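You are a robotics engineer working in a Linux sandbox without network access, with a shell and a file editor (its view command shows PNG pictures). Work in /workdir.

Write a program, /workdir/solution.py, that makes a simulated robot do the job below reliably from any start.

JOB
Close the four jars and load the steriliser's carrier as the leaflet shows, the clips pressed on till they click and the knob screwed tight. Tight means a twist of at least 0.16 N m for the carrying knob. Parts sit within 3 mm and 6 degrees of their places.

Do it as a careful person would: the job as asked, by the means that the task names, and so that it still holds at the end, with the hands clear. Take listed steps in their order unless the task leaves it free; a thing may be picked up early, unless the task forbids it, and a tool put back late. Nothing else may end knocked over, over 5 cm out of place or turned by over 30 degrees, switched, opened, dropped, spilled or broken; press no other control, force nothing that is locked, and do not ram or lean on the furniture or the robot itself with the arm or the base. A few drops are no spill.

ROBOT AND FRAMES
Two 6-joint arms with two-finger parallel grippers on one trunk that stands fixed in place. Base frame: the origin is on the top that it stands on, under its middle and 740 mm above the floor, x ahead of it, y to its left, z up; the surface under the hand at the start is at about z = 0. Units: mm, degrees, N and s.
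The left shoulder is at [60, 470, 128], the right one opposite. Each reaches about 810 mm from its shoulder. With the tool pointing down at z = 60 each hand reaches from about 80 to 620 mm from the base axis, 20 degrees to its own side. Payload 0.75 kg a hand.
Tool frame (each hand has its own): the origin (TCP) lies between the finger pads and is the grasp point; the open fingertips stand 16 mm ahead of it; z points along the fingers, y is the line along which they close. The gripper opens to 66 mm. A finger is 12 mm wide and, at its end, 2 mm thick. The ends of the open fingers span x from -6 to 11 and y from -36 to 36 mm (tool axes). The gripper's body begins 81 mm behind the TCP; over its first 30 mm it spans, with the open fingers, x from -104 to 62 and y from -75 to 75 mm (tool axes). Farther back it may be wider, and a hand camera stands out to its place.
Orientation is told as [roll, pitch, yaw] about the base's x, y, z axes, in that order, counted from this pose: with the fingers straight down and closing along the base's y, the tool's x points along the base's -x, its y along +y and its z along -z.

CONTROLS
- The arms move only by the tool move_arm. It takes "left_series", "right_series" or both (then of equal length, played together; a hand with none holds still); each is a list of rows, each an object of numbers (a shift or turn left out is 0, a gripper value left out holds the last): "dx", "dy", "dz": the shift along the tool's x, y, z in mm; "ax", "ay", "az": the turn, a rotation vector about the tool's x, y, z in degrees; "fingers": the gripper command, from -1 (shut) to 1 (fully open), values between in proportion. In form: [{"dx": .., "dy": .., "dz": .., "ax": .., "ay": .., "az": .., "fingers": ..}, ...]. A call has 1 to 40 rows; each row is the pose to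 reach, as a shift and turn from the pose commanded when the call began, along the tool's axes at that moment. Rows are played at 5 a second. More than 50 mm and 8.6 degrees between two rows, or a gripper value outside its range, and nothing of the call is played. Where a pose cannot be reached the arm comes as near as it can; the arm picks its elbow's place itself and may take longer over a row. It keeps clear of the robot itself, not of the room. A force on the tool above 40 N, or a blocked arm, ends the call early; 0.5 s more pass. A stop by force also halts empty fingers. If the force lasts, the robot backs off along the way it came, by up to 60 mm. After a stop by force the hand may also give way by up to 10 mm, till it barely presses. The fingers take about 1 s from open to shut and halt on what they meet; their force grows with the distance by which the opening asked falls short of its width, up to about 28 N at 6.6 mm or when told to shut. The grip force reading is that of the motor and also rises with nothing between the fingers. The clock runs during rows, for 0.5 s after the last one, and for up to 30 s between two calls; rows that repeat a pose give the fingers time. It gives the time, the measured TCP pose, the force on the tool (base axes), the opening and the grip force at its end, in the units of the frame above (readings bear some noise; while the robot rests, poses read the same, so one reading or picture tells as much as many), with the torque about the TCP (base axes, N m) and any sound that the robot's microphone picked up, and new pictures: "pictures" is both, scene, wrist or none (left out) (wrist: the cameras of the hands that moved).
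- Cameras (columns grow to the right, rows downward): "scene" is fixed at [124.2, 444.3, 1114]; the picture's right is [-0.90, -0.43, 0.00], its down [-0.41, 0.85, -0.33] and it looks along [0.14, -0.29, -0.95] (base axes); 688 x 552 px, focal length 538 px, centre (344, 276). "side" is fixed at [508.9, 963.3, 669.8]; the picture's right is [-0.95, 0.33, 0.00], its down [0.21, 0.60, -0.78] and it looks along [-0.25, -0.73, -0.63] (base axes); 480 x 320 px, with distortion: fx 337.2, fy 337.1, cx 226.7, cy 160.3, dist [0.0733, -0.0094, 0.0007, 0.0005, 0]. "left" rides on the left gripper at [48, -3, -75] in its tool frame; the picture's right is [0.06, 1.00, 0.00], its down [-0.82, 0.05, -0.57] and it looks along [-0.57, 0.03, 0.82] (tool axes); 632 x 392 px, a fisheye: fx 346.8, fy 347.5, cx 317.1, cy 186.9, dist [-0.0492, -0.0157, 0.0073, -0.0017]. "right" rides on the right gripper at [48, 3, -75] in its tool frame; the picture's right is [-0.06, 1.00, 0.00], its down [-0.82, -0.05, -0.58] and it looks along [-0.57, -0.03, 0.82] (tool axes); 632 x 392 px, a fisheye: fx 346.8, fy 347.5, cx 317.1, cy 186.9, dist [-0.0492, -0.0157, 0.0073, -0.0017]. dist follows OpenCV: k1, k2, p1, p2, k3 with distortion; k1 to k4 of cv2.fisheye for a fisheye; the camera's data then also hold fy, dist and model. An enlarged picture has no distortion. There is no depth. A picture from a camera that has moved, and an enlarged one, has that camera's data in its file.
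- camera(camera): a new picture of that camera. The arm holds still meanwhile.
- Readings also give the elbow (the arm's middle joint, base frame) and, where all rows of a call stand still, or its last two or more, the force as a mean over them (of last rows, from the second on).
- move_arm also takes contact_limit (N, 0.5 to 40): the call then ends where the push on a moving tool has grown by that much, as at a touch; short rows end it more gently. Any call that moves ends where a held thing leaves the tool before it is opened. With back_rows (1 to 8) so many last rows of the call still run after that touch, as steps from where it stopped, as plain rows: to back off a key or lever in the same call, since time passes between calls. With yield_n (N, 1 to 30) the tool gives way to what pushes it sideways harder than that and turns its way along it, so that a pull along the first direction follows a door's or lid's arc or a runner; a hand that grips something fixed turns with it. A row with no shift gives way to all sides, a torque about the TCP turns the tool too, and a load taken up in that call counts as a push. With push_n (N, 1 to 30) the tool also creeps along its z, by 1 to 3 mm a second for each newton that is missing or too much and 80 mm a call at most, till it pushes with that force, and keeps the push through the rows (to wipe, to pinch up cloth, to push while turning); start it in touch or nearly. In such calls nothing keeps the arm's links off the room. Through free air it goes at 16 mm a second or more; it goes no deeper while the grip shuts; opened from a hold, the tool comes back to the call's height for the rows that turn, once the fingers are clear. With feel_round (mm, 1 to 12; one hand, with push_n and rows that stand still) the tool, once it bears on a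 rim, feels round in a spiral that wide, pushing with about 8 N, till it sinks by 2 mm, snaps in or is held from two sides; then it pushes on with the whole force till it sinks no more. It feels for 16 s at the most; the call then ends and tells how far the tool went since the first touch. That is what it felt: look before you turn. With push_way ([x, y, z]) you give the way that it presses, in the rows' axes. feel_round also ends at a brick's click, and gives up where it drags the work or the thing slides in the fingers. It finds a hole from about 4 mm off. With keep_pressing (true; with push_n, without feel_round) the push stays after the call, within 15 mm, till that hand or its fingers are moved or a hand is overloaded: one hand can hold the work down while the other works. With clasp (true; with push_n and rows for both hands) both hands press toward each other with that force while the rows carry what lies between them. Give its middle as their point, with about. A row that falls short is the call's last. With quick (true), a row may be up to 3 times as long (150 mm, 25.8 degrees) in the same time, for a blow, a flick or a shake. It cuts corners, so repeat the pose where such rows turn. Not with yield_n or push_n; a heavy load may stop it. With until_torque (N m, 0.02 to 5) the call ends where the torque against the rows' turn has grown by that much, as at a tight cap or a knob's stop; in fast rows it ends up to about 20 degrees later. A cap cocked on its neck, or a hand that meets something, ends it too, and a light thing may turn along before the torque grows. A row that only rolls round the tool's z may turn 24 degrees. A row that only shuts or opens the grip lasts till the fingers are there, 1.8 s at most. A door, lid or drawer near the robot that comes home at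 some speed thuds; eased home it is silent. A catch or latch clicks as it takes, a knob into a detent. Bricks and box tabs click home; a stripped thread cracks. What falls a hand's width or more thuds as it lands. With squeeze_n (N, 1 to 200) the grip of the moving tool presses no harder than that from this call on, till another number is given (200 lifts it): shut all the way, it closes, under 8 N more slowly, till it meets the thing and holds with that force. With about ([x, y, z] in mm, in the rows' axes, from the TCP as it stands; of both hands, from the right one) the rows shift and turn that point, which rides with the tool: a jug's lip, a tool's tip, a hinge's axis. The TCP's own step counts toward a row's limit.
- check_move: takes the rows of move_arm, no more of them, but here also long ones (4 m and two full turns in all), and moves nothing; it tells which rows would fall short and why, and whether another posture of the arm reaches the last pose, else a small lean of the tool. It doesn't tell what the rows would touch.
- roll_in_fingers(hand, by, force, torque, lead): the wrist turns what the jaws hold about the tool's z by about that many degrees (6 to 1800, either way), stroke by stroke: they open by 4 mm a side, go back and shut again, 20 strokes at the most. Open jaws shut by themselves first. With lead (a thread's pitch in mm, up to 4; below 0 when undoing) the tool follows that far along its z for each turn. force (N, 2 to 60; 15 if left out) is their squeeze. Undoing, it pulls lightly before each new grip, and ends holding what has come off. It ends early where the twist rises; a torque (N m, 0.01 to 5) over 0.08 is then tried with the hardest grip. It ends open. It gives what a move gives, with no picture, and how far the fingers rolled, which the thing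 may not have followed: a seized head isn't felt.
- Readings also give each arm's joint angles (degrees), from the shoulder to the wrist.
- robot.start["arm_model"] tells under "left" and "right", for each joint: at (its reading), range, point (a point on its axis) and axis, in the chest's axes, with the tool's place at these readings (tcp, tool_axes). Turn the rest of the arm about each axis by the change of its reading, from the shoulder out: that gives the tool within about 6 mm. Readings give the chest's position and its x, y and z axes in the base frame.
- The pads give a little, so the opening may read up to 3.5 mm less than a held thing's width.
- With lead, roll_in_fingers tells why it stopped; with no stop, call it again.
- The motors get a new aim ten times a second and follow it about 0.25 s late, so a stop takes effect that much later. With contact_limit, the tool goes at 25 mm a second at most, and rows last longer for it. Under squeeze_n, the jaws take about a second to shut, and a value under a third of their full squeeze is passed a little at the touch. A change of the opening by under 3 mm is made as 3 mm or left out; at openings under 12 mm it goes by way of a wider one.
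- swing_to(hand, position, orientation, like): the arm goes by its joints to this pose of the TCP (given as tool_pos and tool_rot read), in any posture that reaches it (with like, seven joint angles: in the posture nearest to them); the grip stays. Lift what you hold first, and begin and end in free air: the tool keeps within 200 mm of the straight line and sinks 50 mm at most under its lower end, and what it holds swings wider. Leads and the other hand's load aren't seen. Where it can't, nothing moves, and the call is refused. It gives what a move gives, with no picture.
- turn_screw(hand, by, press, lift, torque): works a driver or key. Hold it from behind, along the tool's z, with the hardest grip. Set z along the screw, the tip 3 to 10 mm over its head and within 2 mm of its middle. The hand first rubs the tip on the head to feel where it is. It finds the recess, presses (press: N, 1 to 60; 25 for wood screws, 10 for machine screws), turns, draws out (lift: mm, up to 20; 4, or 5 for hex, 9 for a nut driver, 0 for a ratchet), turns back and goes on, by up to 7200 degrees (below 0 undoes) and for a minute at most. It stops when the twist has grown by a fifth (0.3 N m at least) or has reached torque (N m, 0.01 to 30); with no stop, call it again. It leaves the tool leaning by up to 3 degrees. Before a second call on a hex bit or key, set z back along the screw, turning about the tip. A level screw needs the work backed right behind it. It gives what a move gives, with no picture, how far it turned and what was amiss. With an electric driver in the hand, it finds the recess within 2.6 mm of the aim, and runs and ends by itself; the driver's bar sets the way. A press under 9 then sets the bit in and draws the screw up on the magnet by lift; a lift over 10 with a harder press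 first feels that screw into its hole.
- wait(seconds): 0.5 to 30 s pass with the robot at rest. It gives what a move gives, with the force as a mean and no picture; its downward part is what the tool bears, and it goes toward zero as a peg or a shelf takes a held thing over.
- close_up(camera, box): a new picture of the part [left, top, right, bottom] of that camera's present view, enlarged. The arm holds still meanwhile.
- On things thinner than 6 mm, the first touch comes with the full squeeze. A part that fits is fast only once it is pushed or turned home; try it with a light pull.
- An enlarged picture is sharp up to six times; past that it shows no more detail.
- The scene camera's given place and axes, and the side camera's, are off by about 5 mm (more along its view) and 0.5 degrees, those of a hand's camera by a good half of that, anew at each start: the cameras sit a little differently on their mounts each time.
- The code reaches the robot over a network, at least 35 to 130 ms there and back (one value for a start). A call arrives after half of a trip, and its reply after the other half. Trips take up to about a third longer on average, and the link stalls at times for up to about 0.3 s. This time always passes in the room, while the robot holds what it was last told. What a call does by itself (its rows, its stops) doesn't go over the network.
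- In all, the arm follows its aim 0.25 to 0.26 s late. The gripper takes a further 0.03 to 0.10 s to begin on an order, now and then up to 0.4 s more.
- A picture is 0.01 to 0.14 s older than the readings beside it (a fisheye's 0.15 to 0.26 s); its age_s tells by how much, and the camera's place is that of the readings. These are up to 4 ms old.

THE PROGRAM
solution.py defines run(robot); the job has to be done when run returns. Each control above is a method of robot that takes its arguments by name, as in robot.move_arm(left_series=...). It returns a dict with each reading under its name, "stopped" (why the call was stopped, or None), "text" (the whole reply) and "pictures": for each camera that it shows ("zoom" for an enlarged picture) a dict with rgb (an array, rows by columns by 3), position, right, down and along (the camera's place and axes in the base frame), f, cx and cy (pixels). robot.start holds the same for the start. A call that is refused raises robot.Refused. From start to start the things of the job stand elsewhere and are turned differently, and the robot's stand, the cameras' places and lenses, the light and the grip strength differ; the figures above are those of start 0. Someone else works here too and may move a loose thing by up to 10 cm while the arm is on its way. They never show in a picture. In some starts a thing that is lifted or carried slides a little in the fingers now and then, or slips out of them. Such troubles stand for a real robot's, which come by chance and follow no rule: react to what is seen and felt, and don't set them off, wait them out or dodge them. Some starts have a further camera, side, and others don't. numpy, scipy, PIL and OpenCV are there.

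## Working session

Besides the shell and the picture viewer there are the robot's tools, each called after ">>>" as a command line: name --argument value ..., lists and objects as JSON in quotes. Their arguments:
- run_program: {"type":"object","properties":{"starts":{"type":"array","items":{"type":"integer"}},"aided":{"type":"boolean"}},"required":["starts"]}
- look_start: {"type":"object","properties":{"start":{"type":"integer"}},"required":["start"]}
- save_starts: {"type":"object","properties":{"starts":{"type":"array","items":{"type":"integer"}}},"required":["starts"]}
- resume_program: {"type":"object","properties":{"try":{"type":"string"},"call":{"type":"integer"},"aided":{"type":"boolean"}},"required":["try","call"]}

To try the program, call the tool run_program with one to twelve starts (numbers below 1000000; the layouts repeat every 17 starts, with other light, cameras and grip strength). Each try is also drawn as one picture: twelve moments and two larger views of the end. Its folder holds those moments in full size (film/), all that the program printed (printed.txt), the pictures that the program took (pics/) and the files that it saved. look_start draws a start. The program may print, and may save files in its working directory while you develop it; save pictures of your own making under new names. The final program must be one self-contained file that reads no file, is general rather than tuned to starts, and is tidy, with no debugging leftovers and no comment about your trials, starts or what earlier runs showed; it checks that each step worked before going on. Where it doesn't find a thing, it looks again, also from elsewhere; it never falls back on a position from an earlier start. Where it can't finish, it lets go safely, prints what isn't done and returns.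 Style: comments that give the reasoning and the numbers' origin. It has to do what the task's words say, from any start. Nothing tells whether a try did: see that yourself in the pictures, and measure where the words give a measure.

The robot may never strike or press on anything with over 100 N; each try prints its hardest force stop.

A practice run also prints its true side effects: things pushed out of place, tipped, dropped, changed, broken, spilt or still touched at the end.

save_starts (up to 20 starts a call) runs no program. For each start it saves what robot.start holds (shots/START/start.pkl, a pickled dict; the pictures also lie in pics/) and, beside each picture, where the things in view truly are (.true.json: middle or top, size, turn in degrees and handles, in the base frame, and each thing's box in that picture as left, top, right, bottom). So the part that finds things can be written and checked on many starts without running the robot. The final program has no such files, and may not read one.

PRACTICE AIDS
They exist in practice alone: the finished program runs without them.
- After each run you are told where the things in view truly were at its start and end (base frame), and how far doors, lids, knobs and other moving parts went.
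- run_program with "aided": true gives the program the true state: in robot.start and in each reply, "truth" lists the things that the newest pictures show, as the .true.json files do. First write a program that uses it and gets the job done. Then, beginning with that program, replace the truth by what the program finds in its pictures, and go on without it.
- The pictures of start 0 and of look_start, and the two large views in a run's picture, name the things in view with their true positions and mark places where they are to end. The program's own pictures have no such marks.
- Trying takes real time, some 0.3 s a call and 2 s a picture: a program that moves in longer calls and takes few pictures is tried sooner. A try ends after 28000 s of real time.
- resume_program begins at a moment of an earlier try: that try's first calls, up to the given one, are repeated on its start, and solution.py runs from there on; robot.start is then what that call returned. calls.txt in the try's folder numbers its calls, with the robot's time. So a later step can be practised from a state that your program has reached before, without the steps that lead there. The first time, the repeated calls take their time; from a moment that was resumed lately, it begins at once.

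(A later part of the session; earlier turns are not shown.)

>>> run_program --starts '[342,343,344,345,346,347,348,349,350,351,352,353]'

```text
start 342: the program ran to its end; ended at 1843 s after 1133 calls; force stops 2, the hardest at 40 N; side effects: none; picture: runs/055_start342/film.png
truly, at the start (base frame, mm): jar carrier middle [395.0, -51.0, 74.0], turned -89.0 degrees; cherry jar middle [403.0, 212.0, 41.0], turned -27.0 degrees; rubber seal middle [283.0, -239.0, 18.0], turned -180.0 degrees; glass lid middle [330.0, 116.0, 9.0], turned 75.0 degrees; bean jar middle [203.0, -9.0, 41.0], turned 116.0 degrees; rubber seal middle [284.0, -323.0, 18.0], turned -180.0 degrees; glass lid middle [172.0, 246.0, 9.0], turned -145.0 degrees; mirabelle jar middle [399.0, 389.0, 41.0], turned -34.0 degrees; rubber seal middle [285.0, -407.0, 18.0], turned -180.0 degrees; glass lid middle [527.0, 275.0, 9.0], turned -50.0 degrees; damson jar middle [267.0, 240.0, 41.0], turned 66.0 degrees; rubber seal middle [285.0, -491.0, 18.0], turned -180.0 degrees; glass lid middle [208.0, 424.0, 9.0], turned 13.0 degrees; preserving thermometer middle [509.0, -225.0, 98.0], turned -105.0 degrees; spring clip middle [581.0, -41.0, 7.0], turned -123.0 degrees; spring clip middle [387.0, -320.0, 7.0], turned 153.0 degrees
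truly, at the end (base frame, mm): jar carrier middle [395.0, -51.0, 74.0], turned -89.0 degrees; cherry jar middle [440.0, -4.0, 53.0], turned 109.0 degrees; rubber seal middle [355.0, -96.0, 92.0], turned 46.0 degrees; glass lid middle [443.0, -95.0, 95.0], turned 79.0 degrees; bean jar middle [443.0, -96.0, 53.0], turned 149.0 degrees; rubber seal middle [447.0, -100.0, 92.0], turned -43.0 degrees; glass lid middle [440.0, -5.0, 95.0], turned 95.0 degrees; mirabelle jar middle [348.0, -7.0, 53.0], turned -30.0 degrees; rubber seal middle [351.0, -10.0, 92.0], turned -43.0 degrees; glass lid middle [348.0, -7.0, 95.0], turned -121.0 degrees; damson jar middle [351.0, -99.0, 53.0], turned -72.0 degrees; rubber seal middle [444.0, 0.0, 92.0], turned 46.0 degrees; glass lid middle [350.0, -99.0, 95.0], turned 179.0 degrees; preserving thermometer middle [483.0, -48.0, 104.0], turned -119.0 degrees; spring clip middle [443.0, -96.0, 99.0], turned -89.0 degrees; spring clip middle [348.0, -7.0, 99.0], turned 92.0 degrees
Trouble: the clip hangs askew
Trouble: the left arm was stopped: stopped in row 5 (left hand): the held thing left the tool; the commanded pose is now the measured one
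Trouble: the cherry jar is not where it was
The jars are closed and the carrier is loaded.

start 343: the program ran to its end; ended at 1652 s after 1048 calls; force stops 0; side effects: none; picture: runs/055_start343/film.png
truly, at the start (base frame, mm): jar carrier middle [347.0, 91.0, 74.0], turned -88.0 degrees; cherry jar middle [232.0, 567.0, 41.0], turned 160.0 degrees; rubber seal middle [232.0, -103.0, 18.0], turned 170.0 degrees; glass lid middle [458.0, 374.0, 9.0], turned -13.0 degrees; bean jar middle [138.0, 280.0, 41.0], turned 84.0 degrees; rubber seal middle [218.0, -186.0, 18.0], turned 170.0 degrees; glass lid middle [432.0, 288.0, 9.0], turned -95.0 degrees; mirabelle jar middle [365.0, 589.0, 41.0], turned 24.0 degrees; rubber seal middle [203.0, -269.0, 18.0], turned 170.0 degrees; glass lid middle [309.0, 258.0, 9.0], turned 96.0 degrees; damson jar middle [410.0, 491.0, 41.0], turned 161.0 degrees; rubber seal middle [189.0, -352.0, 18.0], turned 170.0 degrees; glass lid middle [239.0, 391.0, 9.0], turned -2.0 degrees; preserving thermometer middle [491.0, -96.0, 98.0], turned -92.0 degrees; spring clip middle [192.0, 0.0, 7.0], turned -108.0 degrees; spring clip middle [618.0, 0.0, 7.0], turned -87.0 degrees
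truly, at the end (base frame, mm): jar carrier middle [347.0, 91.0, 74.0], turned -88.0 degrees; cherry jar middle [393.0, 138.0, 53.0], turned 22.0 degrees; rubber seal middle [397.0, 142.0, 92.0], turned 47.0 degrees; glass lid middle [394.0, 47.0, 95.0], turned -57.0 degrees; bean jar middle [395.0, 46.0, 53.0], turned 97.0 degrees; rubber seal middle [306.0, 45.0, 92.0], turned 47.0 degrees; glass lid middle [302.0, 41.0, 95.0], turned -153.0 degrees; mirabelle jar middle [300.0, 135.0, 53.0], turned -49.0 degrees; rubber seal middle [398.0, 44.0, 92.0], turned -43.0 degrees; glass lid middle [300.0, 134.0, 95.0], turned 83.0 degrees; damson jar middle [302.0, 42.0, 53.0], turned 61.0 degrees; rubber seal middle [304.0, 131.0, 92.0], turned -43.0 degrees; glass lid middle [393.0, 138.0, 95.0], turned 30.0 degrees; preserving thermometer middle [435.0, 95.0, 104.0], turned 0.0 degrees; spring clip middle [302.0, 42.0, 99.0], turned 92.0 degrees; spring clip middle [393.0, 138.0, 99.0], turned -88.0 degrees
The jars are closed and the carrier is loaded.

start 344: the program ran to its end; ended at 2238 s after 1531 calls; force stops 8, the hardest at 40 N; side effects: none; picture: runs/055_start344/film.png
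truly, at the start (base frame, mm): jar carrier middle [372.0, 97.0, 74.0], turned -96.0 degrees; cherry jar middle [141.0, 320.0, 41.0], turned -96.0 degrees; rubber seal middle [301.0, -118.0, 18.0], turned -179.0 degrees; glass lid middle [186.0, 31.0, 9.0], turned -58.0 degrees; bean jar middle [453.0, 310.0, 41.0], turned -170.0 degrees; rubber seal middle [302.0, -202.0, 18.0], turned -179.0 degrees; glass lid middle [326.0, 317.0, 9.0], turned -81.0 degrees; mirabelle jar middle [471.0, 407.0, 41.0], turned 145.0 degrees; rubber seal middle [303.0, -286.0, 18.0], turned -179.0 degrees; glass lid middle [222.0, 476.0, 9.0], turned -133.0 degrees; damson jar middle [642.0, -10.0, 41.0], turned -17.0 degrees; rubber seal middle [304.0, -370.0, 18.0], turned -179.0 degrees; glass lid middle [350.0, 433.0, 9.0], turned -136.0 degrees; preserving thermometer middle [610.0, -116.0, 98.0], turned -108.0 degrees; spring clip middle [203.0, -296.0, 7.0], turned 111.0 degrees; spring clip middle [493.0, -152.0, 7.0], turned 17.0 degrees
truly, at the end (base frame, mm): jar carrier middle [451.0, 137.0, 74.0], turned -94.0 degrees; cherry jar middle [501.0, 180.0, 53.0], turned -20.0 degrees; rubber seal middle [411.0, 182.0, 92.0], turned -48.0 degrees; glass lid middle [502.0, 180.0, 96.0], turned 12.0 degrees; bean jar middle [495.0, 86.0, 53.0], turned 144.0 degrees; rubber seal middle [493.0, 83.0, 94.0], turned -51.0 degrees; glass lid middle [402.0, 92.0, 95.0], turned -145.0 degrees; mirabelle jar middle [408.0, 186.0, 53.0], turned 128.0 degrees; rubber seal middle [407.0, 97.0, 92.0], turned 41.0 degrees; glass lid middle [493.0, 87.0, 97.0], turned -33.0 degrees; damson jar middle [402.0, 93.0, 53.0], turned 63.0 degrees; rubber seal middle [505.0, 183.0, 92.0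], turned 41.0 degrees; glass lid middle [408.0, 185.0, 96.0], turned -155.0 degrees; preserving thermometer middle [610.0, -116.0, 98.0], turned -108.0 degrees; spring clip middle [486.0, 87.0, 100.0], turned -94.0 degrees; spring clip middle [493.0, -152.0, 7.0], turned 17.0 degrees
Trouble: the left camera's views of the carrier do not agree
Trouble: the damson jar hangs askew
Trouble: the left hand has met something
Trouble: the left arm was stopped: stopped in row 1 (left hand): the force on the tool passed its limit at 40 N (the readings are from after the stop); the commanded pose is now the measured one
Trouble: the clip sits askew
Trouble: the clip sits askew
Trouble: the clip sits askew
Trouble: the clip sits askew
Trouble: the clip does not snap on
Trouble: the clip sits askew
Trouble: the clip sits askew
Trouble: the clip sits askew
Trouble: the clip hangs askew
Gave up: the clip hangs askew
Not done: clip not in place (3); knob not in place (1); thermometer not in place (1); knob not tight

start 345: the program ran to its end; ended at 1848 s after 1202 calls; force stops 0; side effects: none; picture: runs/055_start345/film.png
truly, at the start (base frame, mm): jar carrier middle [368.0, 65.0, 74.0], turned -84.0 degrees; cherry jar middle [150.0, 674.0, 25.0], turned 165.0 degrees; rubber seal middle [280.0, -137.0, 18.0], turned 179.0 degrees; glass lid middle [620.0, 37.0, 9.0], turned 156.0 degrees; bean jar middle [351.0, 425.0, 41.0], turned -17.0 degrees; rubber seal middle [279.0, -221.0, 18.0], turned 179.0 degrees; glass lid middle [319.0, 269.0, 9.0], turned 84.0 degrees; mirabelle jar middle [422.0, 273.0, 41.0], turned -107.0 degrees; rubber seal middle [278.0, -305.0, 18.0], turned 179.0 degrees; glass lid middle [462.0, 365.0, 9.0], turned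 61.0 degrees; damson jar middle [222.0, 353.0, 41.0], turned -132.0 degrees; rubber seal middle [276.0, -389.0, 18.0], turned 179.0 degrees; glass lid middle [461.0, 597.0, 9.0], turned -166.0 degrees; preserving thermometer middle [548.0, -176.0, 98.0], turned -104.0 degrees; spring clip middle [605.0, -65.0, 7.0], turned 58.0 degrees; spring clip middle [412.0, -146.0, 7.0], turned -123.0 degrees
truly, at the end (base frame, mm): jar carrier middle [367.0, 65.0, 74.0], turned -85.0 degrees; cherry jar middle [409.0, 116.0, 53.0], turned 10.0 degrees; rubber seal middle [413.0, 119.0, 92.0], turned 50.0 degrees; glass lid middle [418.0, 24.0, 95.0], turned -98.0 degrees; bean jar middle [418.0, 24.0, 53.0], turned -141.0 degrees; rubber seal middle [329.0, 17.0, 92.0], turned 51.0 degrees; glass lid middle [325.0, 13.0, 95.0], turned 32.0 degrees; mirabelle jar middle [316.0, 106.0, 53.0], turned -140.0 degrees; rubber seal middle [422.0, 21.0, 92.0], turned -40.0 degrees; glass lid middle [410.0, 115.0, 95.0], turned 83.0 degrees; damson jar middle [326.0, 14.0, 53.0], turned 163.0 degrees; rubber seal middle [320.0, 104.0, 92.0], turned -40.0 degrees; glass lid middle [317.0, 106.0, 95.0], turned 123.0 degrees; preserving thermometer middle [455.0, 73.0, 104.0], turned -39.0 degrees; spring clip middle [316.0, 106.0, 99.0], turned 95.0 degrees; spring clip middle [326.0, 14.0, 99.0], turned 97.0 degrees
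Trouble: the left arm was stopped: stopped in row 12 (left hand): the held thing left the tool; the commanded pose is now the measured one
Trouble: the lid is not where it was
The jars are closed and the carrier is loaded.

start 346: the program ran to its end; ended at 1731 s after 1053 calls; force stops 0; side effects: none; picture: runs/055_start346/film.png
truly, at the start (base frame, mm): jar carrier middle [345.0, 53.0, 74.0], turned -91.0 degrees; cherry jar middle [299.0, 354.0, 41.0], turned -152.0 degrees; rubber seal middle [213.0, -152.0, 18.0], turned 179.0 degrees; glass lid middle [371.0, 255.0, 9.0], turned -108.0 degrees; bean jar middle [549.0, 51.0, 41.0], turned -37.0 degrees; rubber seal middle [211.0, -236.0, 18.0], turned 179.0 degrees; glass lid middle [57.0, 232.0, 9.0], turned 67.0 degrees; mirabelle jar middle [440.0, 542.0, 41.0], turned 118.0 degrees; rubber seal middle [209.0, -320.0, 18.0], turned 179.0 degrees; glass lid middle [397.0, 444.0, 9.0], turned 46.0 degrees; damson jar middle [174.0, 166.0, 41.0], turned 165.0 degrees; rubber seal middle [207.0, -404.0, 18.0], turned 179.0 degrees; glass lid middle [303.0, 503.0, 9.0], turned -166.0 degrees; preserving thermometer middle [591.0, -75.0, 98.0], turned -104.0 degrees; spring clip middle [165.0, -36.0, 7.0], turned 128.0 degrees; spring clip middle [378.0, -176.0, 7.0], turned 5.0 degrees
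truly, at the end (base frame, mm): jar carrier middle [345.0, 53.0, 74.0], turned -91.0 degrees; cherry jar middle [392.0, 98.0, 53.0], turned -145.0 degrees; rubber seal middle [396.0, 102.0, 92.0], turned 43.0 degrees; glass lid middle [393.0, 98.0, 95.0], turned -81.0 degrees; bean jar middle [392.0, 6.0, 53.0], turned -15.0 degrees; rubber seal middle [303.0, 96.0, 92.0], turned -46.0 degrees; glass lid middle [298.0, 7.0, 95.0], turned 66.0 degrees; mirabelle jar middle [300.0, 100.0, 53.0], turned 61.0 degrees; rubber seal middle [395.0, 2.0, 92.0], turned -47.0 degrees; glass lid middle [300.0, 99.0, 95.0], turned -2.0 degrees; damson jar middle [298.0, 7.0, 53.0], turned 116.0 degrees; rubber seal middle [302.0, 11.0, 92.0], turned 42.0 degrees; glass lid middle [392.0, 5.0, 95.0], turned 13.0 degrees; preserving thermometer middle [433.0, 52.0, 104.0], turned -80.0 degrees; spring clip middle [300.0, 100.0, 99.0], turned 86.0 degrees; spring clip middle [298.0, 7.0, 99.0], turned 89.0 degrees
Trouble: the cherry jar is not where it was
Trouble: the clip lies otherwise than was planned for
The jars are closed and the carrier is loaded.

start 347: the program ran to its end; ended at 1902 s after 1177 calls; force stops 0; side effects: none; picture: runs/055_start347/film.png
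truly, at the start (base frame, mm): jar carrier middle [410.0, 13.0, 74.0], turned -92.0 degrees; cherry jar middle [451.0, 220.0, 41.0], turned -63.0 degrees; rubber seal middle [272.0, -196.0, 18.0], turned 180.0 degrees; glass lid middle [345.0, 290.0, 9.0], turned -140.0 degrees; bean jar middle [441.0, 322.0, 41.0], turned -76.0 degrees; rubber seal middle [272.0, -280.0, 18.0], turned 180.0 degrees; glass lid middle [187.0, 123.0, 9.0], turned -138.0 degrees; mirabelle jar middle [465.0, 499.0, 41.0], turned -134.0 degrees; rubber seal middle [271.0, -364.0, 18.0], turned 180.0 degrees; glass lid middle [207.0, 214.0, 9.0], turned 3.0 degrees; damson jar middle [594.0, 17.0, 41.0], turned 108.0 degrees; rubber seal middle [271.0, -448.0, 18.0], turned 180.0 degrees; glass lid middle [340.0, 182.0, 9.0], turned 79.0 degrees; preserving thermometer middle [618.0, -137.0, 98.0], turned -91.0 degrees; spring clip middle [698.0, -325.0, 7.0], turned -66.0 degrees; spring clip middle [179.0, 20.0, 7.0], turned -126.0 degrees
truly, at the end (base frame, mm): jar carrier middle [409.0, 14.0, 74.0], turned -92.0 degrees; cherry jar middle [457.0, 59.0, 53.0], turned -88.0 degrees; rubber seal middle [364.0, -29.0, 92.0], turned 43.0 degrees; glass lid middle [457.0, 58.0, 95.0], turned -24.0 degrees; bean jar middle [455.0, -35.0, 53.0], turned 81.0 degrees; rubber seal middle [367.0, 59.0, 92.0], turned -47.0 degrees; glass lid middle [456.0, -35.0, 95.0], turned -139.0 degrees; mirabelle jar middle [365.0, 63.0, 53.0], turned 176.0 degrees; rubber seal middle [459.0, -39.0, 92.0], turned -45.0 degrees; glass lid middle [361.0, -33.0, 95.0], turned 136.0 degrees; damson jar middle [361.0, -33.0, 53.0], turned 172.0 degrees; rubber seal middle [461.0, 62.0, 92.0], turned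 43.0 degrees; glass lid middle [365.0, 63.0, 95.0], turned 76.0 degrees; preserving thermometer middle [498.0, 11.0, 104.0], turned -76.0 degrees; spring clip middle [361.0, -33.0, 99.0], turned 89.0 degrees; spring clip middle [457.0, 59.0, 99.0], turned -92.0 degrees
Trouble: the damson jar is not where it was
Trouble: the knob does not go in
Trouble: the knob is not where it was
Trouble: the knob is not where it was
Trouble: the knob is not where it was
Trouble: the knob lies otherwise than was planned for
The jars are closed and the carrier is loaded.

start 348: the program ran to its end; ended at 1735 s after 1142 calls; force stops 0; side effects: none; picture: runs/055_start348/film.png
truly, at the start (base frame, mm): jar carrier middle [383.0, 57.0, 74.0], turned -91.0 degrees; cherry jar middle [469.0, 520.0, 41.0], turned -86.0 degrees; rubber seal middle [276.0, -128.0, 18.0], turned -175.0 degrees; glass lid middle [412.0, 399.0, 9.0], turned -86.0 degrees; bean jar middle [423.0, 282.0, 41.0], turned 55.0 degrees; rubber seal middle [284.0, -211.0, 18.0], turned -175.0 degrees; glass lid middle [518.0, 291.0, 9.0], turned 82.0 degrees; mirabelle jar middle [449.0, 602.0, 41.0], turned 95.0 degrees; rubber seal middle [292.0, -295.0, 18.0], turned -175.0 degrees; glass lid middle [200.0, 119.0, 9.0], turned 47.0 degrees; damson jar middle [206.0, 286.0, 41.0], turned -2.0 degrees; rubber seal middle [300.0, -379.0, 18.0], turned -175.0 degrees; glass lid middle [317.0, 529.0, 9.0], turned 64.0 degrees; preserving thermometer middle [554.0, -121.0, 98.0], turned -90.0 degrees; spring clip middle [433.0, -124.0, 7.0], turned 35.0 degrees; spring clip middle [154.0, -23.0, 7.0], turned -81.0 degrees
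truly, at the end (base frame, mm): jar carrier middle [382.0, 57.0, 74.0], turned -91.0 degrees; cherry jar middle [431.0, 103.0, 53.0], turned -58.0 degrees; rubber seal middle [340.0, 102.0, 92.0], turned -44.0 degrees; glass lid middle [431.0, 103.0, 95.0], turned -72.0 degrees; bean jar middle [428.0, 10.0, 53.0], turned -56.0 degrees; rubber seal middle [340.0, 14.0, 92.0], turned 42.0 degrees; glass lid middle [337.0, 10.0, 95.0], turned 4.0 degrees; mirabelle jar middle [337.0, 104.0, 53.0], turned 31.0 degrees; rubber seal middle [431.0, 7.0, 92.0], turned -47.0 degrees; glass lid middle [337.0, 105.0, 95.0], turned 60.0 degrees; damson jar middle [336.0, 10.0, 53.0], turned -61.0 degrees; rubber seal middle [434.0, 106.0, 92.0], turned 44.0 degrees; glass lid middle [428.0, 9.0, 95.0], turned -102.0 degrees; preserving thermometer middle [471.0, 56.0, 104.0], turned -3.0 degrees; spring clip middle [428.0, 10.0, 99.0], turned -91.0 degrees; spring clip middle [337.0, 104.0, 99.0], turned 90.0 degrees
Trouble: the mirabelle jar does not go in
Trouble: the clip sits askew
The jars are closed and the carrier is loaded.

start 349: the program ran to its end; ended at 1895 s after 1186 calls; force stops 0; side effects: none; picture: runs/055_start349/film.png
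truly, at the start (base frame, mm): jar carrier middle [390.0, 50.0, 74.0], turned -90.0 degrees; cherry jar middle [424.0, 514.0, 41.0], turned -162.0 degrees; rubber seal middle [197.0, -13.0, 18.0], turned 176.0 degrees; glass lid middle [312.0, 224.0, 9.0], turned -161.0 degrees; bean jar middle [148.0, 192.0, 41.0], turned -8.0 degrees; rubber seal middle [191.0, -97.0, 18.0], turned 176.0 degrees; glass lid middle [514.0, 219.0, 9.0], turned -99.0 degrees; mirabelle jar middle [518.0, 327.0, 41.0], turned 26.0 degrees; rubber seal middle [186.0, -181.0, 18.0], turned 176.0 degrees; glass lid middle [206.0, 99.0, 9.0], turned -119.0 degrees; damson jar middle [361.0, 337.0, 41.0], turned -62.0 degrees; rubber seal middle [180.0, -265.0, 18.0], turned 176.0 degrees; glass lid middle [526.0, 462.0, 9.0], turned 52.0 degrees; preserving thermometer middle [555.0, -121.0, 98.0], turned -101.0 degrees; spring clip middle [618.0, 49.0, 7.0], turned -179.0 degrees; spring clip middle [644.0, -17.0, 7.0], turned 5.0 degrees
truly, at the end (base frame, mm): jar carrier middle [389.0, 50.0, 74.0], turned -90.0 degrees; cherry jar middle [437.0, 96.0, 53.0], turned -71.0 degrees; rubber seal middle [348.0, 94.0, 92.0], turned -46.0 degrees; glass lid middle [343.0, 4.0, 95.0], turned 155.0 degrees; bean jar middle [435.0, 2.0, 53.0], turned -148.0 degrees; rubber seal middle [442.0, 99.0, 92.0], turned 44.0 degrees; glass lid middle [344.0, 97.0, 95.0], turned -130.0 degrees; mirabelle jar middle [343.0, 98.0, 53.0], turned -22.0 degrees; rubber seal middle [347.0, 7.0, 92.0], turned 44.0 degrees; glass lid middle [436.0, 3.0, 95.0], turned -133.0 degrees; damson jar middle [343.0, 4.0, 53.0], turned -139.0 degrees; rubber seal middle [439.0, -2.0, 92.0], turned -46.0 degrees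; glass lid middle [438.0, 96.0, 95.0], turned 52.0 degrees; preserving thermometer middle [478.0, 50.0, 104.0], turned -97.0 degrees; spring clip middle [437.0, 96.0, 99.0], turned 90.0 degrees; spring clip middle [343.0, 98.0, 99.0], turned 89.0 degrees
Trouble: the left arm was stopped: stopped in row 11 (left hand): the held thing left the tool; the commanded pose is now the measured one
Trouble: the cherry jar is not where it was
Trouble: the knob is not where it was
The jars are closed and the carrier is loaded.

start 350: the program ran to its end; ended at 1592 s after 1015 calls; force stops 0; side effects: none; picture: runs/055_start350/film.png
truly, at the start (base frame, mm): jar carrier middle [340.0, 0.0, 74.0], turned -90.0 degrees; cherry jar middle [364.0, 403.0, 41.0], turned 56.0 degrees; rubber seal middle [243.0, -190.0, 18.0], turned 179.0 degrees; glass lid middle [162.0, 120.0, 9.0], turned 128.0 degrees; bean jar middle [141.0, 217.0, 41.0], turned 41.0 degrees; rubber seal middle [241.0, -274.0, 18.0], turned 179.0 degrees; glass lid middle [308.0, 555.0, 9.0], turned 176.0 degrees; mirabelle jar middle [479.0, 512.0, 41.0], turned 149.0 degrees; rubber seal middle [239.0, -358.0, 18.0], turned 179.0 degrees; glass lid middle [415.0, 209.0, 9.0], turned -156.0 degrees; damson jar middle [514.0, -40.0, 41.0], turned -107.0 degrees; rubber seal middle [236.0, -442.0, 18.0], turned 179.0 degrees; glass lid middle [162.0, 340.0, 9.0], turned 170.0 degrees; preserving thermometer middle [357.0, -196.0, 98.0], turned -106.0 degrees; spring clip middle [87.0, -129.0, 7.0], turned 161.0 degrees; spring clip middle [410.0, -313.0, 7.0], turned -117.0 degrees
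truly, at the end (base frame, mm): jar carrier middle [340.0, 0.0, 74.0], turned -90.0 degrees; cherry jar middle [388.0, 47.0, 53.0], turned -37.0 degrees; rubber seal middle [391.0, -50.0, 92.0], turned -45.0 degrees; glass lid middle [388.0, -46.0, 95.0], turned 141.0 degrees; bean jar middle [387.0, -47.0, 53.0], turned -124.0 degrees; rubber seal middle [298.0, -43.0, 92.0], turned 45.0 degrees; glass lid middle [388.0, 46.0, 95.0], turned 150.0 degrees; mirabelle jar middle [294.0, 46.0, 53.0], turned 75.0 degrees; rubber seal middle [297.0, 43.0, 92.0], turned -45.0 degrees; glass lid middle [294.0, 45.0, 95.0], turned 172.0 degrees; damson jar middle [294.0, -47.0, 53.0], turned -152.0 degrees; rubber seal middle [392.0, 51.0, 92.0], turned 45.0 degrees; glass lid middle [295.0, -47.0, 95.0], turned -90.0 degrees; preserving thermometer middle [429.0, 0.0, 104.0], turned -114.0 degrees; spring clip middle [294.0, 46.0, 99.0], turned 90.0 degrees; spring clip middle [388.0, 47.0, 99.0], turned -90.0 degrees
The jars are closed and the carrier is loaded.

start 351: the program ran to its end; ended at 1669 s after 1069 calls; force stops 0; side effects: none; picture: runs/055_start351/film.png
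truly, at the start (base frame, mm): jar carrier middle [390.0, -50.0, 74.0], turned -90.0 degrees; cherry jar middle [285.0, 204.0, 41.0], turned 57.0 degrees; rubber seal middle [195.0, -242.0, 18.0], turned -169.0 degrees; glass lid middle [187.0, -109.0, 9.0], turned 163.0 degrees; bean jar middle [325.0, 102.0, 41.0], turned -92.0 degrees; rubber seal middle [211.0, -325.0, 18.0], turned -169.0 degrees; glass lid middle [351.0, 435.0, 9.0], turned -137.0 degrees; mirabelle jar middle [207.0, 348.0, 41.0], turned -136.0 degrees; rubber seal middle [227.0, -407.0, 18.0], turned -169.0 degrees; glass lid middle [428.0, 152.0, 9.0], turned -131.0 degrees; damson jar middle [447.0, 255.0, 41.0], turned 152.0 degrees; rubber seal middle [243.0, -490.0, 18.0], turned -169.0 degrees; glass lid middle [159.0, 45.0, 9.0], turned 54.0 degrees; preserving thermometer middle [581.0, -211.0, 98.0], turned -120.0 degrees; spring clip middle [627.0, -89.0, 7.0], turned 13.0 degrees; spring clip middle [615.0, -320.0, 7.0], turned -162.0 degrees
truly, at the end (base frame, mm): jar carrier middle [390.0, -50.0, 74.0], turned -90.0 degrees; cherry jar middle [437.0, -4.0, 53.0], turned -79.0 degrees; rubber seal middle [442.0, -101.0, 92.0], turned -45.0 degrees; glass lid middle [344.0, -97.0, 95.0], turned 148.0 degrees; bean jar middle [437.0, -97.0, 53.0], turned -53.0 degrees; rubber seal middle [348.0, -94.0, 92.0], turned 45.0 degrees; glass lid middle [437.0, -5.0, 95.0], turned -32.0 degrees; mirabelle jar middle [343.0, -3.0, 53.0], turned -148.0 degrees; rubber seal middle [441.0, 0.0, 92.0], turned 45.0 degrees; glass lid middle [343.0, -3.0, 95.0], turned -102.0 degrees; damson jar middle [344.0, -97.0, 53.0], turned 32.0 degrees; rubber seal middle [346.0, -6.0, 92.0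], turned -46.0 degrees; glass lid middle [438.0, -96.0, 95.0], turned -23.0 degrees; preserving thermometer middle [478.0, -50.0, 104.0], turned -121.0 degrees; spring clip middle [437.0, -97.0, 99.0], turned -90.0 degrees; spring clip middle [344.0, -97.0, 99.0], turned 90.0 degrees
Trouble: the seal lies otherwise than was planned for
The jars are closed and the carrier is loaded.

start 352: the program ran to its end; ended at 1604 s after 992 calls; force stops 0; side effects: none; picture: runs/055_start352/film.png
truly, at the start (base frame, mm): jar carrier middle [343.0, 39.0, 74.0], turned -1.0 degrees; cherry jar middle [442.0, 546.0, 41.0], turned 7.0 degrees; rubber seal middle [280.0, -140.0, 18.0], turned -179.0 degrees; glass lid middle [543.0, -72.0, 9.0], turned -2.0 degrees; bean jar middle [462.0, 317.0, 41.0], turned -91.0 degrees; rubber seal middle [281.0, -224.0, 18.0], turned -179.0 degrees; glass lid middle [121.0, 300.0, 9.0], turned 149.0 degrees; mirabelle jar middle [536.0, 222.0, 41.0], turned -59.0 degrees; rubber seal middle [283.0, -308.0, 18.0], turned -179.0 degrees; glass lid middle [403.0, 220.0, 9.0], turned 28.0 degrees; damson jar middle [322.0, 330.0, 41.0], turned 22.0 degrees; rubber seal middle [284.0, -392.0, 18.0], turned -179.0 degrees; glass lid middle [268.0, 499.0, 9.0], turned -9.0 degrees; preserving thermometer middle [533.0, -165.0, 98.0], turned -88.0 degrees; spring clip middle [615.0, 8.0, 7.0], turned 164.0 degrees; spring clip middle [113.0, -121.0, 7.0], turned -75.0 degrees
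truly, at the end (base frame, mm): jar carrier middle [342.0, 39.0, 74.0], turned 0.0 degrees; cherry jar middle [295.0, 85.0, 53.0], turned -65.0 degrees; rubber seal middle [300.0, -3.0, 92.0], turned 44.0 degrees; glass lid middle [390.0, -7.0, 95.0], turned 87.0 degrees; bean jar middle [388.0, 85.0, 53.0], turned -172.0 degrees; rubber seal middle [386.0, -4.0, 92.0], turned 134.0 degrees; glass lid middle [295.0, 84.0, 95.0], turned 163.0 degrees; mirabelle jar middle [296.0, -8.0, 53.0], turned -132.0 degrees; rubber seal middle [392.0, 89.0, 92.0], turned 45.0 degrees; glass lid middle [297.0, -8.0, 95.0], turned -20.0 degrees; damson jar middle [389.0, -7.0, 53.0], turned 37.0 degrees; rubber seal middle [291.0, 89.0, 92.0], turned 135.0 degrees; glass lid middle [389.0, 85.0, 95.0], turned -9.0 degrees; preserving thermometer middle [342.0, 127.0, 104.0], turned 31.0 degrees; spring clip middle [295.0, 85.0, 99.0], turned 0.0 degrees; spring clip middle [296.0, -8.0, 99.0], turned -180.0 degrees
The jars are closed and the carrier is loaded.

start 353: the program ran to its end; ended at 1714 s after 1119 calls; force stops 0; side effects: none; picture: runs/055_start353/film.png
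truly, at the start (base frame, mm): jar carrier middle [390.0, 50.0, 74.0], turned -90.0 degrees; cherry jar middle [442.0, 525.0, 41.0], turned -126.0 degrees; rubber seal middle [270.0, -117.0, 18.0], turned -177.0 degrees; glass lid middle [428.0, 320.0, 9.0], turned 131.0 degrees; bean jar middle [428.0, 222.0, 41.0], turned -35.0 degrees; rubber seal middle [274.0, -201.0, 18.0], turned -177.0 degrees; glass lid middle [202.0, 509.0, 9.0], turned -125.0 degrees; mirabelle jar middle [129.0, 240.0, 41.0], turned 91.0 degrees; rubber seal middle [278.0, -285.0, 18.0], turned -177.0 degrees; glass lid middle [301.0, 302.0, 9.0], turned 179.0 degrees; damson jar middle [426.0, 415.0, 41.0], turned -84.0 degrees; rubber seal middle [282.0, -369.0, 18.0], turned -177.0 degrees; glass lid middle [222.0, 197.0, 9.0], turned 167.0 degrees; preserving thermometer middle [396.0, -172.0, 98.0], turned -99.0 degrees; spring clip middle [650.0, -128.0, 7.0], turned -135.0 degrees; spring clip middle [600.0, 12.0, 7.0], turned -116.0 degrees
truly, at the end (base frame, mm): jar carrier middle [390.0, 50.0, 74.0], turned -90.0 degrees; cherry jar middle [437.0, 97.0, 53.0], turned -113.0 degrees; rubber seal middle [441.0, 99.0, 92.0], turned 45.0 degrees; glass lid middle [343.0, 95.0, 95.0], turned 84.0 degrees; bean jar middle [437.0, 3.0, 53.0], turned 152.0 degrees; rubber seal middle [348.0, 7.0, 92.0], turned 45.0 degrees; glass lid middle [437.0, 3.0, 95.0], turned 11.0 degrees; mirabelle jar middle [343.0, 96.0, 53.0], turned 45.0 degrees; rubber seal middle [441.0, -1.0, 92.0], turned -45.0 degrees; glass lid middle [343.0, 2.0, 95.0], turned 118.0 degrees; damson jar middle [343.0, 3.0, 53.0], turned 176.0 degrees; rubber seal middle [346.0, 92.0, 92.0], turned -45.0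 degrees; glass lid middle [437.0, 96.0, 95.0], turned -133.0 degrees; preserving thermometer middle [478.0, 51.0, 104.0], turned -142.0 degrees; spring clip middle [343.0, 96.0, 99.0], turned 89.0 degrees; spring clip middle [437.0, 97.0, 99.0], turned 90.0 degrees
Trouble: the mirabelle jar is not where it was
Trouble: the left hand has met something
The jars are closed and the carrier is loaded.
```

```bash
cd /workdir; ls; wc -l src/*.py solution.py; cmp solution.py /tmp/final_v1.py && echo same; cat runs/055_start344/printed.txt | head -80; ls runs/055_start344 runs/055_start344/film
```

```text
dev
final.py
mk.sh
mont.py
pics
runs
shots
solution.py
src
start0
   121 src/a_geometry.py
    89 src/b_camera.py
   353 src/c_arm.py
   152 src/d_room.py
   235 src/e_edges.py
   103 src/f_shapes.py
   243 src/g_find.py
   403 src/h_bench.py
   267 src/i_plan.py
   395 src/j_hands.py
   492 src/k_job.py
  2806 solution.py
  5659 total
same
Trouble: the left camera's views of the carrier do not agree
Trouble: the damson jar hangs askew
Trouble: the left hand has met something
Trouble: the left arm was stopped: stopped in row 1 (left hand): the force on the tool passed its limit at 40 N (the readings are from after the stop); the commanded pose is now the measured one
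Trouble: the clip sits askew
Trouble: the clip sits askew
Trouble: the clip sits askew
Trouble: the clip sits askew
Trouble: the clip does not snap on
Trouble: the clip sits askew
Trouble: the clip sits askew
Trouble: the clip sits askew
Trouble: the clip hangs askew
Gave up: the clip hangs askew
Not done: clip not in place (3); knob not in place (1); thermometer not in place (1); knob not tight
runs/055_start344:
calls.txt
film
film.png
pics
printed.txt
solution.py

runs/055_start344/film:
00_0s.png
01_54s.png
02_107s.png
03_173s.png
04_311s.png
05_486s.png
06_799s.png
07_989s.png
08_1219s.png
09_1501s.png
10_1850s.png
11_2238s.png
```

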